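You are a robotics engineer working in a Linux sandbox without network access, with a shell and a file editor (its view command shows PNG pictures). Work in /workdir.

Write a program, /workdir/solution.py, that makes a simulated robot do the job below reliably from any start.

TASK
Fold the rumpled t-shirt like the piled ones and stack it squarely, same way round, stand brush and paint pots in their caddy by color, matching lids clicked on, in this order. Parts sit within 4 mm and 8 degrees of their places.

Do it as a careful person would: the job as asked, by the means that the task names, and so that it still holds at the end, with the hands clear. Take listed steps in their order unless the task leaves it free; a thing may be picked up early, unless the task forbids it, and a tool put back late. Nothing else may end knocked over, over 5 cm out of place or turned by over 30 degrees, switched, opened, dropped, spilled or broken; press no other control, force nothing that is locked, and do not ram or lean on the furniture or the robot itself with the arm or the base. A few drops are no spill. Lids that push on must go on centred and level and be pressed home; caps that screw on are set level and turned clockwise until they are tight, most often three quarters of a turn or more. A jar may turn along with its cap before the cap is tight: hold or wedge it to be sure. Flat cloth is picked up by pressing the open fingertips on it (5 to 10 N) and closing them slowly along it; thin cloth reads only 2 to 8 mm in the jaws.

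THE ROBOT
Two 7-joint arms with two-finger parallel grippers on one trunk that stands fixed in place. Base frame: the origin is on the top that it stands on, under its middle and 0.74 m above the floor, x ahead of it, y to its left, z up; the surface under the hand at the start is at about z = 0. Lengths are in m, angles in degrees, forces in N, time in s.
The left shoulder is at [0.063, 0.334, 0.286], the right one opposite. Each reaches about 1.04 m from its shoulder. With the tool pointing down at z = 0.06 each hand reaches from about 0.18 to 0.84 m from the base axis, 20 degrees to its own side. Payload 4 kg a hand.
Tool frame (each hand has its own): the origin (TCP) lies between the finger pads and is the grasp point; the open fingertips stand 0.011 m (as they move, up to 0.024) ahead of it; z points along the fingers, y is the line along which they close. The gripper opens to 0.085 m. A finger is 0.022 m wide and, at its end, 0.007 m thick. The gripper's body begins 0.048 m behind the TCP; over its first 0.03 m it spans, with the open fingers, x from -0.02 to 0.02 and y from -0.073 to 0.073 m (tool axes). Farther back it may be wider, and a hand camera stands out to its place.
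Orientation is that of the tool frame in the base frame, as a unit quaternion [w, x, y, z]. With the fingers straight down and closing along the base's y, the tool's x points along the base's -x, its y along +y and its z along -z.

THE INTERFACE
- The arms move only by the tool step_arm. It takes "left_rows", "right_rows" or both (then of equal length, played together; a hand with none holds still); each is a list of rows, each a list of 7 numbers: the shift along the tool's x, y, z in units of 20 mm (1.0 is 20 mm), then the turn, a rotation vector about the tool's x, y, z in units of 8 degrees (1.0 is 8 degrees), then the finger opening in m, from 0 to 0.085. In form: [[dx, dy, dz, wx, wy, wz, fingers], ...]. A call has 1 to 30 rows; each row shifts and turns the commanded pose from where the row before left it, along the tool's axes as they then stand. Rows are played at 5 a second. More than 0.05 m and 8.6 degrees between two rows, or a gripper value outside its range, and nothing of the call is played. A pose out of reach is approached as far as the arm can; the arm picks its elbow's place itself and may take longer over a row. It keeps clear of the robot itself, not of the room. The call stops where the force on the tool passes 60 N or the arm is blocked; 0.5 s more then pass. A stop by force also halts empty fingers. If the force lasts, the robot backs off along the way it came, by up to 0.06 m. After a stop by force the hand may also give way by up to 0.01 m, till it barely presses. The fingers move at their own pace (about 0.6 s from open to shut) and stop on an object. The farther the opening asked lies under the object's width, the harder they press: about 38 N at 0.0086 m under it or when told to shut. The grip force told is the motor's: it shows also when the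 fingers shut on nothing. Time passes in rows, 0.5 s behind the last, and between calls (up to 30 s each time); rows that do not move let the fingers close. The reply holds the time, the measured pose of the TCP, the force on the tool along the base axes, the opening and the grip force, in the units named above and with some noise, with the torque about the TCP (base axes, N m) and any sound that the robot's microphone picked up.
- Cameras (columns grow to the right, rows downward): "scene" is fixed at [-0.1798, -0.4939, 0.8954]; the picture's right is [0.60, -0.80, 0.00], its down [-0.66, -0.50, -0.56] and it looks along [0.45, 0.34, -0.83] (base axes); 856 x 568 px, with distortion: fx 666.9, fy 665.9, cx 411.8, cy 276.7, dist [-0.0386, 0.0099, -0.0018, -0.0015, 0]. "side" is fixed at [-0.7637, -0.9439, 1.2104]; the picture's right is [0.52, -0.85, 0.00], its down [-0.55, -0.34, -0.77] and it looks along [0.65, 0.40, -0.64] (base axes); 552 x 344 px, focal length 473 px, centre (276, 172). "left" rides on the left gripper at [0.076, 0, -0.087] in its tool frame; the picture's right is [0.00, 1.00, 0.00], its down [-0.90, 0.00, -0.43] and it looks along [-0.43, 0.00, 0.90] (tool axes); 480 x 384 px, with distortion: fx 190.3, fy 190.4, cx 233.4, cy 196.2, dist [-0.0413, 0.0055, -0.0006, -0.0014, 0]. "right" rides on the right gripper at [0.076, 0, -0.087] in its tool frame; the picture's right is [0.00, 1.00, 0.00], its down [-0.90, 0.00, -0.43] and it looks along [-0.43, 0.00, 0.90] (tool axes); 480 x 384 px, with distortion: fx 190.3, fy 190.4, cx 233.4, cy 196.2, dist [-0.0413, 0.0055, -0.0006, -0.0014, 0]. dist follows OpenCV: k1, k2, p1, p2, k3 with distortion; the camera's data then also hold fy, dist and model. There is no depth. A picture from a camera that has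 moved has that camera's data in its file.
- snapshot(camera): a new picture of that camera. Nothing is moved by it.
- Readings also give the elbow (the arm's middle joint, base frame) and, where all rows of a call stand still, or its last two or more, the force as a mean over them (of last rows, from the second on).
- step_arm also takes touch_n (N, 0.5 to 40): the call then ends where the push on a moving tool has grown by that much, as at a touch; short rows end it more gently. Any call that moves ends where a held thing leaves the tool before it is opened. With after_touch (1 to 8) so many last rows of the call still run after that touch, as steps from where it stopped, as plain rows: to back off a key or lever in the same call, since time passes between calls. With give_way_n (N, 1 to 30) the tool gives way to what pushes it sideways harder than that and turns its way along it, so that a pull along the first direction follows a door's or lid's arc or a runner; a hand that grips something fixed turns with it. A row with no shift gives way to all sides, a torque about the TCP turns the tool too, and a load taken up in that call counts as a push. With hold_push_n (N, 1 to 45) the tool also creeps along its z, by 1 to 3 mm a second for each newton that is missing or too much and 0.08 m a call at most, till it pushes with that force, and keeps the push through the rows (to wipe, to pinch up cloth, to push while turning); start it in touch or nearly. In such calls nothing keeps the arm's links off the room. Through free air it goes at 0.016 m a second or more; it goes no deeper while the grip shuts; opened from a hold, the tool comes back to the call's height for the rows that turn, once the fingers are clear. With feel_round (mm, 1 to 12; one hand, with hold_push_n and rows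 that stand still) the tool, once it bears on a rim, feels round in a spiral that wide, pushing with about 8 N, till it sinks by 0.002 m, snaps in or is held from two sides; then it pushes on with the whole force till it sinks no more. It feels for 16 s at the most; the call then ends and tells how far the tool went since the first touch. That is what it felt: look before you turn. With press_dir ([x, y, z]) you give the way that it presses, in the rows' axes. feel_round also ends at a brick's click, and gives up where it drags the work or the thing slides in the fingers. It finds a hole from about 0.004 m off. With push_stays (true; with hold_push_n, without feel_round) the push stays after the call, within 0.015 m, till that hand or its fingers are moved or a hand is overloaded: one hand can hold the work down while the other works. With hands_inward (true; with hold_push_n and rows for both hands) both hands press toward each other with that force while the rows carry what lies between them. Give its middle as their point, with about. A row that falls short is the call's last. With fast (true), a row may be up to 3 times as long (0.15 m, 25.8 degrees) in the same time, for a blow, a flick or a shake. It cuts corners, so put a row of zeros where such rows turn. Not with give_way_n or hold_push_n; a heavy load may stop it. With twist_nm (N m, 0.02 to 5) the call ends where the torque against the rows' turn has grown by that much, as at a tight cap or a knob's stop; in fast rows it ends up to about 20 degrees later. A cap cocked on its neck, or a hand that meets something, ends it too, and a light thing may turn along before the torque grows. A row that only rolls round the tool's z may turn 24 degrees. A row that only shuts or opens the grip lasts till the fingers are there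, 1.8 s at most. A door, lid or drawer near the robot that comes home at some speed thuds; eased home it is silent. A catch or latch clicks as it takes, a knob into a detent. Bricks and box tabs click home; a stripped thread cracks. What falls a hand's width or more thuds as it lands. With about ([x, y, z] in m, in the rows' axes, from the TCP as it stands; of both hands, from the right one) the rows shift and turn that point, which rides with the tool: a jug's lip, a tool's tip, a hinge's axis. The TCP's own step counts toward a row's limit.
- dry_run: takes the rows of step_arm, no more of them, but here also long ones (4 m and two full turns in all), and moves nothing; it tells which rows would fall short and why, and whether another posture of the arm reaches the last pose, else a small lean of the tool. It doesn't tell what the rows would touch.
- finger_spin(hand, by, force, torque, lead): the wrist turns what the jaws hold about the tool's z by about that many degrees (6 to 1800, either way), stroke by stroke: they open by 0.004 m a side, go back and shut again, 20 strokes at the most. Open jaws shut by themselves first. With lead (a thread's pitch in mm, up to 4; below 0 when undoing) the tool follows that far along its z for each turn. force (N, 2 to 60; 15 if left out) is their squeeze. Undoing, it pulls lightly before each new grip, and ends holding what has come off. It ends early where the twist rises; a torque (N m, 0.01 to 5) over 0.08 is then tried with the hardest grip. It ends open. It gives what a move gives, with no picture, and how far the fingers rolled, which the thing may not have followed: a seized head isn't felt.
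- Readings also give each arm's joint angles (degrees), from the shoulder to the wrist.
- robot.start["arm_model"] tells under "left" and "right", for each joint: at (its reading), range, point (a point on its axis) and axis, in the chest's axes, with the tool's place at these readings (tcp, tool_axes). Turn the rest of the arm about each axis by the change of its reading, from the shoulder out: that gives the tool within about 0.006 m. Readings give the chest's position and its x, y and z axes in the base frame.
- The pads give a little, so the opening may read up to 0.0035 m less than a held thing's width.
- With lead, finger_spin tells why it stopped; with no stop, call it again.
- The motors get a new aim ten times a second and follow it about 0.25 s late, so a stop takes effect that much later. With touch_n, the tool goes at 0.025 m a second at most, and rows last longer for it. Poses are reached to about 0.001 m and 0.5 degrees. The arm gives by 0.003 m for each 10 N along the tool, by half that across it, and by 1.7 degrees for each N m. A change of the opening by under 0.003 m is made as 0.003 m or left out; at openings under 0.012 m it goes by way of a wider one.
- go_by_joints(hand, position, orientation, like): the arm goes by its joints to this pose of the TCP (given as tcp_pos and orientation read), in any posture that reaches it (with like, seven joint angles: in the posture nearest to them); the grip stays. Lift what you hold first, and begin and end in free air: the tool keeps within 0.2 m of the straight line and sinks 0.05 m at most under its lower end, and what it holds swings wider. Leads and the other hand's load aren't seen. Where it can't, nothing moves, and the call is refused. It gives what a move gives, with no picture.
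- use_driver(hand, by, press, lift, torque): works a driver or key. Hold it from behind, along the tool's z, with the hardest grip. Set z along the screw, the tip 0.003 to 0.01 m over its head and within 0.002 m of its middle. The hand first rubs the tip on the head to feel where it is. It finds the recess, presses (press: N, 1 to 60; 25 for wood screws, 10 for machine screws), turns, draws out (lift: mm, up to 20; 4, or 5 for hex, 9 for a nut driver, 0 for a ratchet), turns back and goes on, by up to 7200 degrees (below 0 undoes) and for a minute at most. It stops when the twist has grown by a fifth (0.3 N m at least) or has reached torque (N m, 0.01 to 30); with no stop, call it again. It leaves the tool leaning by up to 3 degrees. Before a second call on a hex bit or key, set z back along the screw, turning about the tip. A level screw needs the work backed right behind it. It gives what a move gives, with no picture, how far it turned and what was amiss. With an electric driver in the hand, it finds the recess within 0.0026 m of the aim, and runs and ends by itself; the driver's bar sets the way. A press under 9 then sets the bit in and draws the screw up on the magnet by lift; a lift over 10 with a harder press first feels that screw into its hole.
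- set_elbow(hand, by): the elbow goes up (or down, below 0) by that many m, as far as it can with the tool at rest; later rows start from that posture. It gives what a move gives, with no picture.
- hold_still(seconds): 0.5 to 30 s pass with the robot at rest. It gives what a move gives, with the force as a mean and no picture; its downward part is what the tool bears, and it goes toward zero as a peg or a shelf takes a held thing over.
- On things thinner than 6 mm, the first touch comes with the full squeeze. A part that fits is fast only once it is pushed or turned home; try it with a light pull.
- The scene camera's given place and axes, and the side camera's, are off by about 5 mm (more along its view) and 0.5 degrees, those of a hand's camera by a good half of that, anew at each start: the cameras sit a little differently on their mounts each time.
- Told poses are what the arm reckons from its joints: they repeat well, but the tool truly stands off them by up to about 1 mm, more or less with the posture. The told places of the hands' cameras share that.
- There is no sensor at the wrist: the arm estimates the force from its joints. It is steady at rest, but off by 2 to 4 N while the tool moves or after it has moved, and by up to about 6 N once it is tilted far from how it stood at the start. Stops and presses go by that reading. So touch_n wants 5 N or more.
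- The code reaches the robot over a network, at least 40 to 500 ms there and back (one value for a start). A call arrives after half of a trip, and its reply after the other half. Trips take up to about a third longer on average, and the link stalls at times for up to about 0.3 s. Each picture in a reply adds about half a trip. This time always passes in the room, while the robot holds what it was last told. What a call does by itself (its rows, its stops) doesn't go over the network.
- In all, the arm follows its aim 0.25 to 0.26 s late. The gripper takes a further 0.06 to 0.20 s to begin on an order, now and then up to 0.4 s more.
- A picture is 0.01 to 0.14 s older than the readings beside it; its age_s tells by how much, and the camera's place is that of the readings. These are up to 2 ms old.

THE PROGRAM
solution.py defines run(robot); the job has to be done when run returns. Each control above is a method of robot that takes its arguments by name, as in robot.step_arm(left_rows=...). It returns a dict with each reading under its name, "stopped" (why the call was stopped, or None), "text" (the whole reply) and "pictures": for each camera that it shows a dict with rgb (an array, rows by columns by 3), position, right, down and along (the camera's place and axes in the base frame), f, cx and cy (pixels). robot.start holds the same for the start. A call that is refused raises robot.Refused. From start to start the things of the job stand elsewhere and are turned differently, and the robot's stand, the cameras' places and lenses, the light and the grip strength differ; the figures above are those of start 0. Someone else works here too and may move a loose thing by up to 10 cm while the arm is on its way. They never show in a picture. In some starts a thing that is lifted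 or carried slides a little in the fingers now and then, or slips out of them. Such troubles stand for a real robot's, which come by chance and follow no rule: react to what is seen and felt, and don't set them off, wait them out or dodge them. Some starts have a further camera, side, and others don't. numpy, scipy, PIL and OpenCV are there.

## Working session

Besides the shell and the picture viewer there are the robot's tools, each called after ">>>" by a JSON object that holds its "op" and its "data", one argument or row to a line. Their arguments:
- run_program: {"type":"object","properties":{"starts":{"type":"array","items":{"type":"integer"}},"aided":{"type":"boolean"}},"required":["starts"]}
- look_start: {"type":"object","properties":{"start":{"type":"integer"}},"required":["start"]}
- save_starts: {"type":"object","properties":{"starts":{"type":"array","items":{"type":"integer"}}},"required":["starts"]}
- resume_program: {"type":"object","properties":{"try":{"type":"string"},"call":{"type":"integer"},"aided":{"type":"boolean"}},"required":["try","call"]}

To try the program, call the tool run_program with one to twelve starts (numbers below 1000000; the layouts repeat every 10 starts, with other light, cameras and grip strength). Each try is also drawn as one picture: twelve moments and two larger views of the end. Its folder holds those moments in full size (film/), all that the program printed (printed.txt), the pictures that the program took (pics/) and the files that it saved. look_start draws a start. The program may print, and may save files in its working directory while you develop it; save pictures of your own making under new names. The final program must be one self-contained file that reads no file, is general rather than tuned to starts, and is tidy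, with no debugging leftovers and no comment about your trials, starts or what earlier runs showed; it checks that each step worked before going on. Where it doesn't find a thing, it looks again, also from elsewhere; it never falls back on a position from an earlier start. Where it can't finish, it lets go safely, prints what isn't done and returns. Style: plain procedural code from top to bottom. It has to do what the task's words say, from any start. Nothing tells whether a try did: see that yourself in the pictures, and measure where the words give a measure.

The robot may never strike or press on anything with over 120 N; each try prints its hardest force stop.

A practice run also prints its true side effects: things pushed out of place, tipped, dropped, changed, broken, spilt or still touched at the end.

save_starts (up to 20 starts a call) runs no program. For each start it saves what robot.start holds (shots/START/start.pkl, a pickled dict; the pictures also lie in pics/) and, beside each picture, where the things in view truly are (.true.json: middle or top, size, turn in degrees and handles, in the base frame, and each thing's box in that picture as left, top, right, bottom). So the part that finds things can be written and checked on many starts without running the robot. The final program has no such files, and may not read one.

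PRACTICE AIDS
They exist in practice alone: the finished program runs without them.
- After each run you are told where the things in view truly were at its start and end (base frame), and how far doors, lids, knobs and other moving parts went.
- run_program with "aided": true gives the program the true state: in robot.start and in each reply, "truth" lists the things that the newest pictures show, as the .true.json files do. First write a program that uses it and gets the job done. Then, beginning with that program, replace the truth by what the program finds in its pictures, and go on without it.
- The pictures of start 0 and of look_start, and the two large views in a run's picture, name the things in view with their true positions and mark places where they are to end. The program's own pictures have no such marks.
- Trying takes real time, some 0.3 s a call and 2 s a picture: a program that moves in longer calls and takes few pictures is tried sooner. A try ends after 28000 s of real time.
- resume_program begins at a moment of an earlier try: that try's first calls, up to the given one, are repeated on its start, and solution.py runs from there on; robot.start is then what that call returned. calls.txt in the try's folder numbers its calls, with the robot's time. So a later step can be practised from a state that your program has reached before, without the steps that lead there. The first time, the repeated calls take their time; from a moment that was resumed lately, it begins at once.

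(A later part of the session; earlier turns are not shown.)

>>> {"op": "run_program", "data": {
  "starts": [1,2,5,6],
  "aided": true
}}

```text
start 1: the program ran to its end; ended at 179 s after 120 calls; force stops 0; side effects: none; picture: runs/018_start1/film.png
truly, at the start (base frame, m): purple t-shirt middle [0.104, -0.134, 0.032], its own corners (two of the hem, then the upper outer ends) [[0.059, -0.216, 0.004], [0.127, -0.165, 0.001], [0.207, -0.132, 0.003], [0.017, -0.099, 0.009]], the middle of its top edge [0.129, -0.047, 0.01], 22% lying open; orange paint pot middle [0.329, -0.47, 0.028], turned -45.0 degrees; black paint pot middle [0.38, -0.521, 0.028], turned -45.0 degrees; green paint pot middle [0.278, -0.419, 0.028], turned -45.0 degrees; stencil brush middle [0.237, -0.562, 0.042], turned -45.0 degrees; orange pot lid middle [0.334, -0.572, 0.012], turned -45.0 degrees; black pot lid middle [0.227, -0.465, 0.012], turned -45.0 degrees; green pot lid middle [0.281, -0.518, 0.012], turned -45.0 degrees; paint caddy middle [0.392, -0.407, 0.018], turned -45.0 degrees; paint board middle [0.322, -0.477, 0.003], turned -45.0 degrees; orange napkin middle [0.701, -0.183, 0.014], its own corners [[0.766, -0.192, 0.001], [0.746, -0.101, 0.004], [0.598, -0.202, 0.001], [0.738, -0.294, 0.001]], 34% lying open
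truly, at the end (base frame, m): purple t-shirt middle [0.104, -0.134, 0.032], its own corners (two of the hem, then the upper outer ends) [[0.059, -0.216, 0.004], [0.127, -0.165, 0.001], [0.207, -0.132, 0.003], [0.017, -0.099, 0.009]], the middle of its top edge [0.129, -0.047, 0.01], 22% lying open; orange paint pot middle [0.345, -0.35, 0.034], turned -46.0 degrees; black paint pot middle [0.384, -0.39, 0.034], turned -45.0 degrees; green paint pot middle [0.423, -0.429, 0.034], turned -45.0 degrees; stencil brush middle [0.457, -0.464, 0.046], turned -33.0 degrees; orange pot lid middle [0.345, -0.35, 0.055], turned -45.0 degrees; black pot lid middle [0.384, -0.39, 0.055], turned -45.0 degrees; green pot lid middle [0.423, -0.429, 0.055], turned -46.0 degrees; paint caddy middle [0.394, -0.407, 0.018], turned -45.0 degrees; paint board middle [0.322, -0.477, 0.003], turned -45.0 degrees; orange napkin middle [0.701, -0.183, 0.014], its own corners [[0.766, -0.192, 0.001], [0.746, -0.101, 0.004], [0.598, -0.202, 0.001], [0.738, -0.294, 0.001]], 34% lying open
done

start 2: the program ran to its end; ended at 84 s after 59 calls; force stops 0; side effects: none; picture: runs/018_start2/film.png
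truly, at the start (base frame, m): purple t-shirt middle [0.069, -0.169, 0.032], its own corners (two of the hem, then the upper outer ends) [[0.023, -0.251, 0.004], [0.091, -0.201, 0.001], [0.172, -0.167, 0.003], [-0.018, -0.134, 0.009]], the middle of its top edge [0.094, -0.082, 0.01], 22% lying open; orange paint pot middle [0.293, -0.506, 0.028], turned -45.0 degrees; black paint pot middle [0.344, -0.556, 0.028], turned -45.0 degrees; green paint pot middle [0.243, -0.455, 0.028], turned -45.0 degrees; stencil brush middle [0.202, -0.598, 0.042], turned -45.0 degrees; orange pot lid middle [0.299, -0.607, 0.012], turned -45.0 degrees; black pot lid middle [0.192, -0.5, 0.012], turned -45.0 degrees; green pot lid middle [0.245, -0.554, 0.012], turned -45.0 degrees; orange napkin middle [0.666, -0.219, 0.014], its own corners [[0.731, -0.228, 0.001], [0.711, -0.136, 0.004], [0.562, -0.237, 0.001], [0.702, -0.329, 0.001]], 34% lying open; paint board middle [0.286, -0.513, 0.003], turned -45.0 degrees
truly, at the end (base frame, m): purple t-shirt middle [0.069, -0.169, 0.032], its own corners (two of the hem, then the upper outer ends) [[0.023, -0.251, 0.004], [0.091, -0.201, 0.001], [0.172, -0.167, 0.003], [-0.018, -0.134, 0.009]], the middle of its top edge [0.094, -0.082, 0.01], 22% lying open; orange paint pot middle [0.308, -0.384, 0.034], turned -45.0 degrees; black paint pot middle [0.344, -0.556, 0.028], turned -45.0 degrees; green paint pot middle [0.243, -0.455, 0.028], turned -45.0 degrees; stencil brush middle [0.421, -0.498, 0.046], turned -26.0 degrees; orange pot lid middle [0.299, -0.607, 0.012], turned -45.0 degrees; black pot lid middle [0.192, -0.5, 0.012], turned -45.0 degrees; green pot lid middle [0.245, -0.554, 0.012], turned -45.0 degrees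; paint board middle [0.286, -0.513, 0.003], turned -45.0 degrees; orange napkin middle [0.666, -0.219, 0.014], its own corners [[0.731, -0.228, 0.001], [0.711, -0.136, 0.004], [0.562, -0.237, 0.001], [0.702, -0.329, 0.001]], 34% lying open; paint caddy middle [0.357, -0.442, 0.018], turned -45.0 degrees
a pot is not to be seen

start 5: the program ran to its end; ended at 222 s after 128 calls; force stops 0; side effects: none; picture: runs/018_start5/film.png
truly, at the start (base frame, m): purple t-shirt middle [0.14, -0.099, 0.032], its own corners (two of the hem, then the upper outer ends) [[0.094, -0.18, 0.004], [0.162, -0.13, 0.001], [0.242, -0.096, 0.003], [0.052, -0.063, 0.009]], the middle of its top edge [0.165, -0.012, 0.01], 22% lying open; orange paint pot middle [0.364, -0.435, 0.028], turned -45.0 degrees; black paint pot middle [0.415, -0.486, 0.028], turned -45.0 degrees; green paint pot middle [0.313, -0.384, 0.028], turned -45.0 degrees; stencil brush middle [0.272, -0.527, 0.042], turned -45.0 degrees; orange pot lid middle [0.37, -0.537, 0.012], turned -45.0 degrees; black pot lid middle [0.262, -0.429, 0.012], turned -45.0 degrees; green pot lid middle [0.316, -0.483, 0.012], turned -45.0 degrees; paint board middle [0.357, -0.442, 0.003], turned -45.0 degrees; paint caddy middle [0.428, -0.371, 0.018], turned -45.0 degrees
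truly, at the end (base frame, m): purple t-shirt middle [0.14, -0.099, 0.032], its own corners (two of the hem, then the upper outer ends) [[0.094, -0.18, 0.004], [0.162, -0.13, 0.001], [0.242, -0.096, 0.003], [0.052, -0.063, 0.009]], the middle of its top edge [0.165, -0.012, 0.01], 22% lying open; orange paint pot middle [0.367, -0.439, 0.034], turned -48.0 degrees; black paint pot middle [0.422, -0.453, 0.034], turned -110.0 degrees; green paint pot middle [0.475, -0.466, 0.034], turned -76.0 degrees; stencil brush middle [0.524, -0.478, 0.046], turned -9.0 degrees; orange pot lid middle [0.367, -0.439, 0.055], turned -27.0 degrees; black pot lid middle [0.422, -0.453, 0.055], turned -39.0 degrees; green pot lid middle [0.475, -0.466, 0.055], turned 6.0 degrees; paint caddy middle [0.439, -0.462, 0.018], turned -15.0 degrees; paint board middle [0.358, -0.442, 0.003], turned -45.0 degrees
done

start 6: the program ran to its end; ended at 91 s after 59 calls; force stops 0; side effects: none; picture: runs/018_start6/film.png
truly, at the start (base frame, m): purple t-shirt middle [0.175, -0.134, 0.032], its own corners (two of the hem, then the upper outer ends) [[0.129, -0.216, 0.004], [0.197, -0.165, 0.001], [0.278, -0.132, 0.003], [0.088, -0.099, 0.009]], the middle of its top edge [0.2, -0.047, 0.01], 22% lying open; orange paint pot middle [0.4, -0.47, 0.028], turned -45.0 degrees; black paint pot middle [0.45, -0.521, 0.028], turned -45.0 degrees; green paint pot middle [0.349, -0.419, 0.028], turned -45.0 degrees; stencil brush middle [0.308, -0.562, 0.042], turned -45.0 degrees; orange pot lid middle [0.405, -0.572, 0.012], turned -45.0 degrees; black pot lid middle [0.298, -0.465, 0.012], turned -45.0 degrees; green pot lid middle [0.351, -0.518, 0.012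], turned -45.0 degrees; paint caddy middle [0.463, -0.407, 0.018], turned -45.0 degrees; paint board middle [0.392, -0.477, 0.003], turned -45.0 degrees
truly, at the end (base frame, m): purple t-shirt middle [0.175, -0.134, 0.032], its own corners (two of the hem, then the upper outer ends) [[0.129, -0.216, 0.004], [0.197, -0.165, 0.001], [0.278, -0.132, 0.003], [0.088, -0.099, 0.009]], the middle of its top edge [0.2, -0.047, 0.01], 22% lying open; orange paint pot middle [0.414, -0.348, 0.034], turned -45.0 degrees; black paint pot middle [0.45, -0.521, 0.028], turned -45.0 degrees; green paint pot middle [0.349, -0.419, 0.028], turned -45.0 degrees; stencil brush middle [0.528, -0.463, 0.046], turned -45.0 degrees; orange pot lid middle [0.405, -0.572, 0.012], turned -45.0 degrees; black pot lid middle [0.298, -0.465, 0.012], turned -45.0 degrees; green pot lid middle [0.351, -0.518, 0.012], turned -45.0 degrees; paint board middle [0.392, -0.477, 0.003], turned -45.0 degrees; paint caddy middle [0.463, -0.407, 0.018], turned -45.0 degrees
a pot is not to be seen
```

```bash
cd /workdir; ls; wc -l src/*.py; cat src/a_core.py
```

```text
__pycache__
build.sh
dev.py
lib.py
main.py
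mont.py
pics
runs
shots
show.py
solution.py
spy.py
src
start0
t1.py
t2.py
t3.py
t4.py
t5.py
t6.py
t7.py
t8.py
v
  210 src/a_core.py
  159 src/c_paint_see.py
  276 src/d_paint_do.py
  645 total
"""Fold the t-shirt onto its pile, stand the brush and the paint pots in their caddy, click the lids on.

Lengths are in m and angles in degrees, in the base frame. A hand's pose is the array
[x, y, z, yaw, lean x, lean y, opening]; the lean is the way the fingers point off the vertical.
"""
import itertools

import cv2
import numpy as np
from scipy import ndimage
from scipy.optimize import least_squares
from scipy.spatial.transform import Rotation

HANDS = ("left", "right")
SHOULDER = {"left": np.array([0.063, 0.334, 0.286]), "right": np.array([0.063, -0.334, 0.286])}
WRIST_TO_TCP = 0.31
WRIST_NEAREST = 0.25
CAMERA_ASIDE = 0.076
CAMERA_ABOVE = 0.087
OPEN = 0.085

# The robot, its last readings, and what has been found out so far.
job = {}


# ---------------------------------------------------------------- geometry

def toward(angle):
    """Unit vector along a heading."""
    return np.stack([np.cos(np.radians(angle)), np.sin(np.radians(angle))], -1)


def heading(vector):
    return np.degrees(np.arctan2(vector[1], vector[0]))


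def length(vector):
    return np.linalg.norm(vector, axis=-1)


def wrap(angle, middle=0.0, period=360.0):
    """The equal angle that lies nearest to middle."""
    return (angle - middle + period / 2) % period - period / 2 + middle


def turned(points, angle):
    """Points of the plane, turned about the origin."""
    return np.asarray(points) @ np.array([toward(angle), toward(angle + 90)])


def at_height(points, z):
    points = np.asarray(points, float)[..., :2]
    return np.concatenate([points, np.full(points.shape[:-1] + (1,), z)], -1)


# ---------------------------------------------------------------- moving

def tool_axes(pose):
    lean = Rotation.from_rotvec([pose[5], -pose[4], 0], degrees=True)
    return (lean * Rotation.from_euler("z", pose[3], degrees=True)).as_matrix() * [-1, 1, -1]


def bearing(hand, point):
    """Heading from the arm's base to a point. The wrist can take yaws of 10 to 350 degrees more."""
    return wrap(heading(point[:2] - SHOULDER[hand][:2]), -45 if hand == "left" else 45)


def pose_of(hand):
    place = np.array(job["readings"][hand + "_tcp_pos"])
    axes = Rotation.from_quat(np.roll(job["readings"][hand + "_orientation"], -1)).as_matrix()
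    lean = toward(heading(axes[:, 2])) * np.degrees(np.arctan2(length(axes[:2, 2]), -axes[2, 2]))
    upright = Rotation.from_rotvec([-lean[1], lean[0], 0], degrees=True).as_matrix() @ axes
    roll = job["readings"][hand + "_joint angles"][6] * (1 if hand == "right" else -1)
    yaw = wrap(heading(-upright[:, 0]), bearing(hand, place) + 180 + roll)
    return np.array([*place, yaw, *lean, job["opening"][hand]])


def way(at=(), z=np.nan, yaw=np.nan, lean=(np.nan, np.nan), opening=np.nan):
    """A pose to go to; what is left out stays as it is."""
    pose = np.array([np.nan, np.nan, z, yaw, *lean, opening])
    pose[:len(at)] = at
    return pose


def note(reply):
    job["readings"].update(reply)
    job["sounds"] += [line for line in reply["text"].splitlines() if line.startswith("heard")]
    return reply


def play(*stages, stride=0.04, **options):
    """Go through stages ({hand: pose}) in straight lines. Tells whether the last one was reached."""
    poses = {hand: pose_of(hand) for hand in HANDS if any(hand in stage for stage in stages)}
    rows = {hand: [] for hand in poses}
    for stage in stages:
        goals = {hand: np.where(np.isnan(stage.get(hand, pose)), pose, stage.get(hand, pose))
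                 for hand, pose in poses.items()}
        shift = max(length((goals[hand] - poses[hand])[:3]) for hand in poses)
        turn = max(length((goals[hand] - poses[hand])[3:6]) for hand in poses)
        count = int(np.ceil(max(shift / stage.get("stride", stride), turn / 8, 1e-3)))
        for hand in poses:
            track = np.linspace(poses[hand], goals[hand], count + 1)
            for old, new in zip(track, track[1:]):
                axes = tool_axes(old)
                spin = Rotation.from_matrix(axes.T @ tool_axes(new)).as_rotvec(degrees=True)
                rows[hand].append(np.r_[(new - old)[:3] @ axes / 0.02, spin / 8, goals[hand][6]].tolist())
        poses = goals
    for first in range(0, max(map(len, rows.values())), 30):
        part = {hand: rows[hand][first:first + 30] for hand in rows}
        reply = note(job["robot"].step_arm(**{hand + "_rows": part[hand] for hand in part}, **options))
        job["opening"].update({hand: part[hand][-1][6] for hand in part})
        if reply["stopped"]:
            return False
    return all(length((pose_of(hand) - poses[hand])[:3]) < 0.008 for hand in poses)


def move(hand, *ways, **options):
    return play(*[{hand: pose} for pose in ways], **options)


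def push(hand, force, seconds, **options):
    """Press straight down with a force."""
    rows = [[0, 0, 0, 0, 0, 0, job["opening"][hand]]] * round(5 * seconds)
    down = (-tool_axes(pose_of(hand))[2]).tolist()
    note(job["robot"].step_arm(**{hand + "_rows": rows}, hold_push_n=force, press_dir=down, **options))


def opening_of(hand):
    return job["readings"][hand + "_opening"]


def tip_ahead(opening):
    """How far the fingertips stand ahead of the TCP."""
    return np.interp(opening, [0.012, 0.025, 0.04, 0.055, 0.07, 0.085],
                     [0.0243, 0.0242, 0.0227, 0.0203, 0.0165, 0.0112])


def reach_lean(hand, point, along=None):
    """The lean that keeps the wrist far enough from its shoulder; along limits it to one heading."""
    out = np.asarray(point[:2]) - SHOULDER[hand][:2]
    back = toward(heading(-out) if along is None else wrap(along, heading(-out), 180))
    for angle in range(0, 40):
        slant = toward(angle) * WRIST_TO_TCP
        if length(np.r_[out - back * slant[1], point[2] + slant[0] - SHOULDER[hand][2]]) > WRIST_NEAREST:
            break
    return back * angle


# ---------------------------------------------------------------- pictures

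def corrected(picture, error):
    """The picture's camera, shifted and turned on its mount by error."""
    axes = np.array([picture["right"], picture["down"], picture["along"]])
    right, down, along = Rotation.from_rotvec(error[3:6]).as_matrix() @ axes
    return dict(picture, position=picture["position"] + error[:3] @ axes, right=right, down=down, along=along)


def look(hand):
    picture = job["robot"].snapshot(camera=hand)["pictures"][hand]
    return corrected(picture, job["mount"][hand])


def project(picture, points):
    """Pixel places of points; those behind or far beside the camera fall outside the picture."""
    offset = np.asarray(points) - picture["position"]
    depth = np.maximum(offset @ picture["along"], 1e-3)
    x, y = np.clip(offset @ picture["right"] / depth, -3, 3), np.clip(offset @ picture["down"] / depth, -3, 3)
    k1, k2, p1, p2, k3 = picture["dist"]
    r2 = x * x + y * y
    gain = 1 + r2 * (k1 + r2 * (k2 + r2 * k3))
    return np.stack([picture["f"] * (x * gain + 2 * p1 * x * y + p2 * (r2 + 2 * x * x)) + picture["cx"],
                     picture["fy"] * (y * gain + p1 * (r2 + 2 * y * y) + 2 * p2 * x * y) + picture["cy"]], -1)


def sample(picture, points, past_fingers=False):
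    """Colours at a 2-D array of points; NaN outside the picture and where the fingers may hide them."""
    pixels = project(picture, points).astype(np.float32)
    image = picture["rgb"].astype(np.float32)
    if not past_fingers:
        image[int(picture["cy"] + 0.17 * picture["fy"]):] = np.nan
    colours = cv2.remap(image, pixels[..., 0], pixels[..., 1], cv2.INTER_CUBIC, borderValue=(np.nan,) * 3)
    return np.maximum(colours, 0)


def grid(middle, half, pitch, angle=0.0):
    """A square of points round middle; its first index runs along the heading angle."""
    steps = np.arange(-round(half / pitch), round(half / pitch) + 1) * pitch
    return np.asarray(middle)[:2] + turned(np.stack(np.meshgrid(steps, steps, indexing="ij"), -1), angle)


def smooth(image):
    return cv2.GaussianBlur(image, (3, 3), 0)


def tint(colours):
    """Redness, blueness and brightness on a log scale, so that light and colour cast only add."""
    red, green, blue = np.moveaxis(np.log(colours + 12), -1, 0)
    return np.stack([red - green, blue - green, 0.4 * green], -1)


def view_pose(hand, target, z, yaw, slant=0.15):
    """The pose at height z whose camera looks down on target, by slant toward the fingers."""
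    place = at_height(target[:2] + toward(yaw) * (CAMERA_ASIDE - slant * (z + CAMERA_ABOVE)), z)
    return way(place, yaw=yaw, lean=reach_lean(hand, place))


def distance_to_line(points, start, end):
    span = end - start
    share = np.clip((points - start) @ span / max(span @ span, 1e-9), 0, 1)
    return length(points - start - np.multiply.outer(share, span))
```

```bash
cd /workdir; cat src/c_paint_see.py
```

```text
# ---------------------------------------------------------------- seeing the paint things

BOARD_TOP, CADDY_TOP = 0.006, 0.03
HEIGHT = {"brush": 0.072, "pot": 0.044, "lid": 0.012, "hole": 0.0}
RADIUS = {"brush": 0.009, "pot": 0.02, "lid": 0.0235}
SEEN_RADIUS = {"pot": 0.0192, "lid": 0.0228, "hole": 0.021}
SEAT = {"brush": 0.01, "pot": 0.012, "lid": 0.049, "hole": CADDY_TOP}
# In the caddy's own axes: three holes for pots, each with a colour label beside it, then the brush's.
CADDY_HALF = np.array([0.106, 0.032])
HOLES = np.array([[-0.0757, 0.006], [-0.0199, 0.006], [0.0359, 0.006], [0.0859, 0.006]])
HOLE_RADII = (0.021, 0.021, 0.021, 0.01)
BRUSH_HOLE = 3
LABEL_ASIDE = np.array([0, -0.0295])


def fit_circle(picture, middle, radius, kind, reach=0.004):
    """Fit a level circle to a "pot"'s rim, a "hole" or a "lid"'s outline: middle, radius, share that fits."""
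    middle = np.array(middle, float)
    spokes = at_height(toward(np.arange(0, 360, 6)), 0)
    design = spokes + [0, 0, 1]
    # Where a lid's side faces the camera, its outline is its lower edge.
    lower = np.outer(spokes @ (picture["position"] - middle) > radius, [0, 0, HEIGHT["lid"] * (kind == "lid")])
    pixel = length(picture["position"] - middle) / picture["f"]
    for span in (reach, 2.5 * pixel, 2 * pixel):
        offsets = np.arange(-span - 3 * pixel, span + 3 * pixel, 0.1 * pixel)
        colours = sample(picture, (middle - lower)[:, None] + spokes[:, None] * (radius + offsets)[:, None])
        seen = ndimage.minimum_filter1d(np.isfinite(colours).all((1, 2)), 3, mode="wrap")
        colours = ndimage.convolve1d(np.nan_to_num(colours), [0.25, 0.5, 0.25], axis=0, mode="wrap")
        if kind == "pot":
            response = -ndimage.gaussian_filter1d(colours[..., 2], 7, order=2) * 50
        elif kind == "hole":
            response = ndimage.gaussian_filter1d(colours[..., 0], 5, order=1) * 10
        else:
            response = length(ndimage.gaussian_filter1d(tint(colours), 8, axis=1, order=1)) * 1000
        found = offsets[30:-30][response[:, 30:-30].argmax(1)]
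        strength = np.maximum(response[:, 30:-30].max(1), 0) * seen
        trust = np.minimum(strength / max(np.median(strength), 3), 1)
        weight = trust
        for scale in (2, 1, 0.5, 0.4, 0.4):
            change = np.linalg.lstsq(design * weight[:, None], found * weight, rcond=None)[0]
            miss = found - design @ change
            weight = trust / (1 + (miss / pixel / scale) ** 2)
        middle[:2] += change[:2]
        radius += change[2]
    return middle, radius, np.mean((abs(miss) < 0.6 * pixel) & (trust > 0.3))


def ring(image, radius):
    """For each pixel, the values at 24 places round it."""
    shifts = np.round(toward(np.arange(0, 360, 15)) * radius).astype(int)
    return np.stack([np.roll(image, tuple(shift), (0, 1)) for shift in shifts])


def mostly(values):
    """The level that three quarters of the values round a ring reach."""
    return np.sort(np.nan_to_num(values, nan=-9), 0)[len(values) // 4]


def peaks(score, least, apart):
    """Indices of the local maxima over least, best first."""
    score = np.nan_to_num(score, nan=-np.inf)
    places = np.argwhere((score == ndimage.maximum_filter(score, apart)) & (score > least))
    return sorted(map(tuple, places), key=lambda place: -score[place])


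def patch_tint(picture, points):
    """The tint of a patch, from the part with the least glare."""
    colours = sample(picture, points).reshape(-1, 3)
    return tint(np.median(colours[np.argsort(colours.min(1))[:len(colours) // 3]], 0))


def discs_in(picture, around, kind, foot):
    """Open pots, lids or holes near a place, best first: (middle of the top, tint)."""
    pitch, wanted, top = 0.00125, SEEN_RADIUS[kind], foot + HEIGHT[kind]
    points = at_height(grid(around, 0.18, pitch), top)
    colours = sample(picture, points)
    if np.isnan(colours).all():
        return []
    if kind == "pot":
        blue = np.log(colours[..., 2] + 12)
        inner, rim, outer = (ring(blue, (wanted + step) / pitch) for step in (-0.004, 0, 0.004))
        # Glare pales the paint inside the rim, and the bare table outside it is as white as the rim.
        outer = np.minimum(outer, np.nanpercentile(blue, 85) - 0.55)
        score = mostly(np.minimum(rim - inner + 0.15, rim - outer) + 0.2 * (rim - inner)) - 0.1
    elif kind == "hole":
        red = np.log(colours[..., 0] + 12)
        inner, outer = (ring(red, (wanted + step) / pitch) for step in (-0.002, 0.002))
        score = mostly(outer - inner)
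    else:
        tints = tint(smooth(colours))
        inner, outer = (ring(tints, (wanted + step) / pitch) for step in (-0.004, 0.004))
        score = mostly(length(outer - inner)) - np.median(length(inner - tints), 0)
    found = []
    for place in peaks(score, 0.05, 25)[:14]:
        middle, radius, share = fit_circle(picture, points[place], wanted, kind)
        colour = patch_tint(picture, at_height(grid(middle, 0.011, 0.002), top))
        if share > 0.45 and abs(radius / wanted - 1) < 0.09 and np.isfinite(colour).all():
            found.append((middle, colour))
    return found


def brush_in(picture, around, foot):
    """The middle of the top of the standing brush's red handle, or None."""
    points = at_height(grid(around, 0.18, 0.001), foot + HEIGHT["brush"] - 0.016)
    tints = tint(smooth(sample(picture, points)))
    red = (tints[..., 0] > 0.6) & (tints[..., 0] + tints[..., 1] > 0.35)
    labels, count = ndimage.label(ndimage.binary_opening(red, iterations=4))
    unseen = ndimage.binary_dilation(np.isnan(tints[..., 0]), iterations=3)
    blobs = [blob for blob in (labels == k + 1 for k in range(count))
             if 150 < blob.sum() < 1000 and not unseen[blob].any()]
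    if not blobs:
        return None
    return points[max(blobs, key=lambda blob: tints[blob, 0].mean())].mean(0) + [0, 0, 0.016]


def holes_of(caddy):
    return at_height(caddy[0] + turned(HOLES, caddy[1]), CADDY_TOP)


def holes_in(picture, caddy):
    """The caddy's empty holes that show clearly, by their number."""
    fits = [fit_circle(picture, hole, radius, "hole", 0.006) for hole, radius in zip(holes_of(caddy), HOLE_RADII)]
    return {number: middle for number, (middle, radius, share) in enumerate(fits)
            if share > 0.65 and abs(radius - HOLE_RADII[number]) < 0.0014}


def label_tints(picture, caddy):
    patch = grid((0, 0), 0.012, 0.002) * [1, 0.15] + LABEL_ASIDE
    return np.array([patch_tint(picture, at_height(caddy[0] + turned(hole + patch, caddy[1]), CADDY_TOP))
                     for hole in HOLES[:3]])


def labels_show(picture, caddy):
    """Whether a label shows where the caddy would have it, once the labels are known."""
    return job["labels"] is None or (length(label_tints(picture, caddy) - job["labels"]) < 0.25).any()


def caddy_in(picture, around, last):
    """Find the caddy by its row of three: its (middle, heading) and what shows in each place.

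    Its brush hole tells which way round it stands; once that is filled, its last heading does.
    """
    discs = []
    for kind in ("pot", "lid", "hole"):
        for top, colour in discs_in(picture, around, kind, SEAT[kind]):
            if all(length(project(picture, top) - project(picture, other[1])) > 12 for other in discs):
                discs.append((kind, top, colour))
    rows = []
    for row in itertools.permutations(discs, 3):
        places = np.array([top[:2] for _, top, _ in row])
        angle = heading(places[2] - places[0])
        caddy = (places - turned(HOLES[:3], angle)).mean(0), angle
        miss = length(holes_of(caddy)[:3, :2] - places).max()
        if miss < 0.0045 and (BRUSH_HOLE in holes_in(picture, caddy) if last is None
                              else abs(wrap(angle - last[1])) < 90 and labels_show(picture, caddy)):
            rows.append((miss, caddy, row))
    return min(rows, key=lambda each: each[0])[1:] if rows else (None, None)
```

```bash
cd /workdir; cat src/d_paint_do.py; cat solution.py; cat spy.py; cat build.sh
```

```text
# ---------------------------------------------------------------- brush, pots and lids

PAINT_HAND = "right"
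CLOSE_VIEW, CADDY_VIEW, WIDE_VIEW = 0.135, 0.17, 0.25
GRIP_DEPTH = {"brush": 0.022, "pot": 0.017, "lid": 0.0105}


def paint_yaw(point):
    """A yaw that keeps the camera on the arm's side and the fingers beside the caddy's row."""
    if job["caddy"] is None:
        return bearing(PAINT_HAND, point) + 250
    out = bearing(PAINT_HAND, job["caddy"][0])
    along = wrap(job["caddy"][1], out + 275, 180)
    return min(np.clip(out + 310, along - 20, along + 20), bearing(PAINT_HAND, point) + 338)


def paint_view(target, z, yaw=None, slant=0.15):
    yaw = paint_yaw(target) if yaw is None else yaw
    rise = [way(z=CLOSE_VIEW)] if pose_of(PAINT_HAND)[2] < CLOSE_VIEW - 0.01 else []
    move(PAINT_HAND, *rise, view_pose(PAINT_HAND, target, z, yaw, slant))
    return look(PAINT_HAND)


def search_places(first):
    """Where to look: at first, then round it on the sides that face the robot."""
    steps = ((0, 0), (-0.02, 0.12), (-0.04, -0.12), (-0.12, 0.0), (-0.05, 0.24), (-0.12, -0.2))
    return [first[:2] + turned(step, bearing(PAINT_HAND, first)) for step in steps]


def middle_label(caddy):
    return caddy[0] + turned(HOLES[1] + LABEL_ASIDE, caddy[1])


def find_caddy():
    """Look for the caddy till it shows from close above. Returns what is in its three pot holes."""
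    last = job["caddy"]
    first = SHOULDER[PAINT_HAND][:2] + 0.33 * toward(-15) if last is None else last[0]
    tries = [] if last is None else [(middle_label(last), CADDY_VIEW)]
    for around, z in tries + [(place, WIDE_VIEW) for place in search_places(first)]:
        for _ in range(3):
            caddy, contents = caddy_in(paint_view(around, z), around, last)
            if caddy is None:
                break
            if z < WIDE_VIEW and length(middle_label(caddy) - around) < 0.025:
                job["caddy"] = caddy
                return contents
            around, z = middle_label(caddy), CADDY_VIEW
    raise RuntimeError("the caddy is not to be seen")


def calibrate_camera():
    """Find how the hand's camera sits on its mount, from views of the caddy's holes at three yaws."""
    for _ in range(3):
        find_caddy()
        middle, angle = job["caddy"]
        pictures = [paint_view(middle, 0.16, paint_yaw(middle) - turn) for turn in (200, 100, 0)]
        marks = [(view, number, project(picture, hole)) for view, picture in enumerate(pictures)
                 for number, hole in holes_in(picture, job["caddy"]).items()]

        def misses(guess):
            holes = holes_of((guess[6:8], np.degrees(guess[8])))
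            cameras = [corrected(picture, guess) for picture in pictures]
            pixels = [project(cameras[view], holes[number]) - pixel for view, number, pixel in marks]
            return np.r_[np.ravel(pixels) / 0.3, guess[:3] / 0.003, guess[3:6] / 0.005]

        fit = least_squares(misses, np.r_[np.zeros(6), middle, np.radians(angle)], x_scale=0.001, loss="soft_l1")
        if len({view for view, _, _ in marks}) > 1 and np.sqrt(np.mean(fit.fun ** 2)) < 2:
            job["mount"][PAINT_HAND] = job["mount"][PAINT_HAND] + fit.x[:6]
            job["caddy"] = fit.x[6:8], np.degrees(fit.x[8])
            job["labels"] = label_tints(corrected(pictures[1], fit.x), job["caddy"])
            if len(marks) >= 8 and np.isfinite(job["labels"]).all():
                return
    raise RuntimeError("the caddy's holes and labels cannot be made out")


def hole_for(colour):
    """The number of the hole whose label has the nearest hue."""
    return int(length((job["labels"] - colour) * [1, 1, 0.5]).argmin())


def note_loose_things(picture, around):
    """Remember where the things that are not yet in the caddy show. Returns them as (kind, hole number)."""
    found = [(("brush", BRUSH_HOLE), top) for top in [brush_in(picture, around, BOARD_TOP)] if top is not None]
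    taken = list(project(picture, at_height(holes_of(job["caddy"]), SEAT["pot"] + HEIGHT["pot"])))
    for kind in ("pot", "lid"):
        for top, colour in discs_in(picture, around, kind, BOARD_TOP):
            if length(np.array(taken) - project(picture, top)).min() > 12:
                found.append(((kind, hole_for(colour)), top))
                taken.append(project(picture, top))
    found = {thing: top for thing, top in reversed(found) if thing not in job["seated"]
             and (abs(turned(top[:2] - job["caddy"][0], -job["caddy"][1])) > CADDY_HALF).any()}
    job["last seen"].update(found)
    return found


def find_thing(kind, number):
    """Look for a loose thing till it shows from close above. Returns the middle of its top."""
    tries = [(job["last seen"][kind, number], CLOSE_VIEW)] if (kind, number) in job["last seen"] else []
    beside_caddy = job["caddy"][0] + turned((0, -0.11), job["caddy"][1])
    for around, z in tries + [(place, WIDE_VIEW) for place in search_places(beside_caddy)]:
        for _ in range(4):
            top = note_loose_things(paint_view(around, z), around).get((kind, number))
            if top is None:
                break
            if z < WIDE_VIEW and length(top[:2] - around[:2]) < (0.004 if kind == "brush" else 0.015):
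                return top
            around, z = top, CLOSE_VIEW
    raise RuntimeError(f"a {kind} is not to be seen")


def grip_yaw(top, kind):
    """The yaw that leaves the fingers most room among the neighbours."""
    neighbours = [(other[:2], RADIUS[each]) for (each, _), other in job["last seen"].items()
                  if (each != "lid" or kind == "lid") and length(other[:2] - top[:2]) > 0.025]
    neighbours += [(hole[:2], 0.034) for hole in holes_of(job["caddy"])]
    usual = paint_yaw(top)

    def merit(yaw):
        side = toward(yaw + 90) * (RADIUS[kind] + 0.02)
        room = min(distance_to_line(other, top[:2] - side, top[:2] + side) - radius for other, radius in neighbours)
        return min(room, 0.012) - 1e-5 * abs(yaw - usual)

    return max([usual, *(bearing(PAINT_HAND, top) + np.arange(170, 341, 5))], key=merit)


def holding(kind):
    return abs(opening_of(PAINT_HAND) + 0.001 - 2 * RADIUS[kind]) < 0.004


def let_go(kind):
    move(PAINT_HAND, way(opening=2 * RADIUS[kind] + 0.011))
    move(PAINT_HAND, way(z=max(pose_of(PAINT_HAND)[2] + 0.02, CLOSE_VIEW)))


def take(kind, number):
    """Grip a loose thing by its top. Returns where its top is in the tool's axes, or None."""
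    top = find_thing(kind, number)
    yaw = grip_yaw(top, kind)
    lean = reach_lean(PAINT_HAND, top, yaw)
    axes = tool_axes(way(yaw=yaw, lean=lean))
    place = top - axes[:, 2] * tip_ahead(2 * RADIUS[kind]) + [0, 0, 0.011 * abs(axes[2, 0]) - GRIP_DEPTH[kind]]
    move(PAINT_HAND, way(place[:2], yaw=yaw, lean=lean, opening=2 * RADIUS[kind] + 0.016),
         way(z=place[2] + GRIP_DEPTH[kind] + 0.008))
    if not move(PAINT_HAND, way(place), stride=0.005, touch_n=9):
        move(PAINT_HAND, way(z=CLOSE_VIEW))
        return None
    move(PAINT_HAND, way(place, opening=0))
    if not holding(kind):
        let_go(kind)
        return None
    now = pose_of(PAINT_HAND)
    return (top - now[:3]) @ tool_axes(now) * [1, 0, 1]


def carry(kind, number, held, target):
    """Bring the held thing, level and just over what stands on its way, to a little above target."""
    now = pose_of(PAINT_HAND)
    yaw = paint_yaw(target)
    lean = turned(now[4:6], yaw - now[3])
    to_foot = tool_axes(way(yaw=yaw, lean=lean)) @ held - [0, 0, HEIGHT[kind]]
    place = target - to_foot
    tops = [top[2] for thing, top in job["last seen"].items() if thing != (kind, number)
            and distance_to_line(top[:2], now[:2], place[:2]) < RADIUS[thing[0]] + RADIUS[kind] + 0.013]
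    over = max(CADDY_TOP, target[2], *tops) + 0.012 - to_foot[2]
    return (move(PAINT_HAND, way(z=max(over, now[2])), way(place[:2], yaw=yaw, lean=lean), stride=0.025)
            and move(PAINT_HAND, way(place + [0, 0, 0.008]), stride=0.02) and holding(kind))


def foot_height(kind, held):
    now = pose_of(PAINT_HAND)
    return now[2] + (tool_axes(now) @ held)[2] - HEIGHT[kind]


def lower(by):
    move(PAINT_HAND, way(z=pose_of(PAINT_HAND)[2] - by), stride=0.003, touch_n=7)


def put_back(kind, number, held):
    """Stand the held thing where it was taken from, to take it anew."""
    if holding(kind) and carry(kind, number, held, at_height(job["last seen"][kind, number], BOARD_TOP + 0.005)):
        lower(0.026)
    let_go(kind)


def target_for(kind, number):
    """The middle of the hole that a thing goes in, or of the rim that a lid goes on; None if it is covered."""
    hole = holes_of(job["caddy"])[number]
    picture = paint_view(hole, CLOSE_VIEW, slant=0.25 if number == BRUSH_HOLE else 0.15)
    if kind != "lid":
        return holes_in(picture, job["caddy"]).get(number)
    rims = [top for top, _ in discs_in(picture, hole, "pot", SEAT["pot"]) if length(top[:2] - hole[:2]) < 0.008]
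    return rims[0] if rims else None


def is_seated(kind, number):
    """Whether the thing is seen at its place in the caddy."""
    contents = find_caddy()
    if kind != "brush":
        return contents[number][0] == kind and hole_for(contents[number][2]) == number
    hole = holes_of(job["caddy"])[number]
    top = brush_in(paint_view(hole, CLOSE_VIEW + 0.02, slant=0.25), hole, SEAT[kind])
    return top is not None and length(top[:2] - hole[:2]) < 0.008


def note_seated(kind, number):
    job["seated"].append((kind, number))
    job["last seen"][kind, number] = at_height(holes_of(job["caddy"])[number], SEAT[kind] + HEIGHT[kind])


def stand_in_caddy(kind, number):
    for _ in range(6):
        target = target_for(kind, number)
        held = None if target is None else take(kind, number)
        if held is not None:
            if carry(kind, number, held, target):
                lower(0.036)
                if holding(kind) and foot_height(kind, held) > CADDY_TOP - 0.012:
                    push(PAINT_HAND, 10, 1, feel_round=5)
            if foot_height(kind, held) > CADDY_TOP - 0.008:
                put_back(kind, number, held)
            else:
                let_go(kind)
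        if is_seated(kind, number):
            return note_seated(kind, number)
    raise RuntimeError(f"a {kind} does not go into its hole")


def snapped():
    return any("snap" in sound or "click" in sound for sound in job["sounds"])


def press_lid(number):
    """Press a lid that lies on its pot home with the shut fingertips. Tells whether it is down."""
    hole = holes_of(job["caddy"])[number]
    home = SEAT["lid"] + HEIGHT["lid"] + tip_ahead(0)
    move(PAINT_HAND, way(hole[:2], yaw=paint_yaw(hole), lean=(0, 0), opening=0), way(z=home + 0.018))
    lower(0.022)
    push(PAINT_HAND, 36, 2.5)
    down = snapped() or abs(pose_of(PAINT_HAND)[2] - home) < 0.002
    move(PAINT_HAND, way(z=CLOSE_VIEW), way(opening=OPEN))
    return down


def click_lid_on(number):
    for _ in range(6):
        target = target_for("lid", number)
        held = None if target is None else take("lid", number)
        job["sounds"].clear()
        if held is not None:
            if carry("lid", number, held, target):
                lower(0.02)
                if holding("lid") and foot_height("lid", held) > SEAT["lid"] - 0.001:
                    push(PAINT_HAND, 28, 2)
                if holding("lid") and not snapped() and foot_height("lid", held) > SEAT["lid"] + 0.002:
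                    push(PAINT_HAND, 30, 1, feel_round=3)
            if not snapped() and abs(foot_height("lid", held) - SEAT["lid"]) > 0.004:
                put_back("lid", number, held)
            else:
                let_go("lid")
        if is_seated("lid", number) and (snapped() or press_lid(number)):
            return note_seated("lid", number)
    raise RuntimeError("a lid does not click on")


def fill_caddy():
    calibrate_camera()
    stand_in_caddy("brush", BRUSH_HOLE)
    for number in range(3):
        stand_in_caddy("pot", number)


def close_pots():
    for number in range(3):
        click_lid_on(number)
import sys; sys.path.insert(0,'/workdir')
import main as M
from main import *
from spy import *
trace(M,'take','is_seated','target_for','press_lid','put_back','caddy_in','find_thing','grip_yaw')
def run(robot):
    robot=Spy(robot); h='right'
    job.update(robot=robot,readings=dict(robot.start),opening={h:OPEN for h in HANDS},mount={h:np.zeros(6) for h in HANDS},sounds=[],caddy=None,labels=None,seated=[])
    job['last seen']={}
    move(h,way([0.33,-0.42,0.28],yaw=45))
    try:
        fill_caddy(); log('MOUNT',job['mount'],job['labels']); close_pots(); print('done')
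    except RuntimeError as e: print(e)
"""dev only: log the robot's calls"""
import numpy as np, time, builtins, os
np.set_printoptions(precision=4, suppress=True, linewidth=220)
def log(*a):
    with open('log.txt','a') as f: builtins.print(*a,file=f)
def startno(): return int(os.getcwd().split('start')[-1].split('_')[0])
class Spy:
    def __init__(s,r): s.r=r; s.start=r.start; s.Refused=r.Refused; s.n=0; s.truth=r.start.get('truth'); s.t0=time.time()
    def __getattr__(s,name):
        f=getattr(s.r,name)
        def g(**k):
            r=f(**k); s.n+=1
            if r.get('truth'): s.truth=r['truth']
            if name=='snapshot': log(f'#{s.n} snap',k['camera']); return r
            if name=='dry_run': log(f'#{s.n} dry',r['text'][:150]); return r
            o={a:b for a,b in k.items() if 'rows' not in a}
            hs=[h for h in('left','right') if h+'_rows' in k or k.get('hand')==h] or ['left','right']
            extra=[l[:200] for l in r['text'].split('\n') if not l.startswith(('left_','right_','chest','time_s','stop')) and 'allow a turn' not in l]
            log(f"#{s.n} t={r['time_s']} rt={time.time()-s.t0:.0f}",o or '',*[f"{h[0]}{r[h+'_tcp_pos']} F{r[h+'_wrist_force']} o={r[h+'_opening']}/{r[h+'_gripper_force']}" for h in hs],'STOP '+r['stopped'].replace('the force on the tool changed by as much as was asked','touch').split(';')[0][:100] if r['stopped'] else '',extra or '')
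            return r
        return g
    def thing(s,name):
        for t in s.truth or []:
            if t['name']==name: return t
def trace(M,*names):
    import functools
    for n in names:
        def mk(f,n):
            def g(*a,**k):
                r=f(*a,**k)
                sh=lambda x: '<pic>' if isinstance(x,dict) else f'<{x.shape}>' if isinstance(x,np.ndarray) and x.size>12 else '('+', '.join(map(sh,x))+')' if isinstance(x,(tuple,list)) else f'{x:.4f}' if isinstance(x,float) else str(x).replace('\n','')
                log(n.upper(),*map(sh,a),'->',sh(r)); return r
            return g
        setattr(M,n,mk(getattr(M,n),n))
#!/bin/sh
cd /workdir && cat src/*.py > main.py
```

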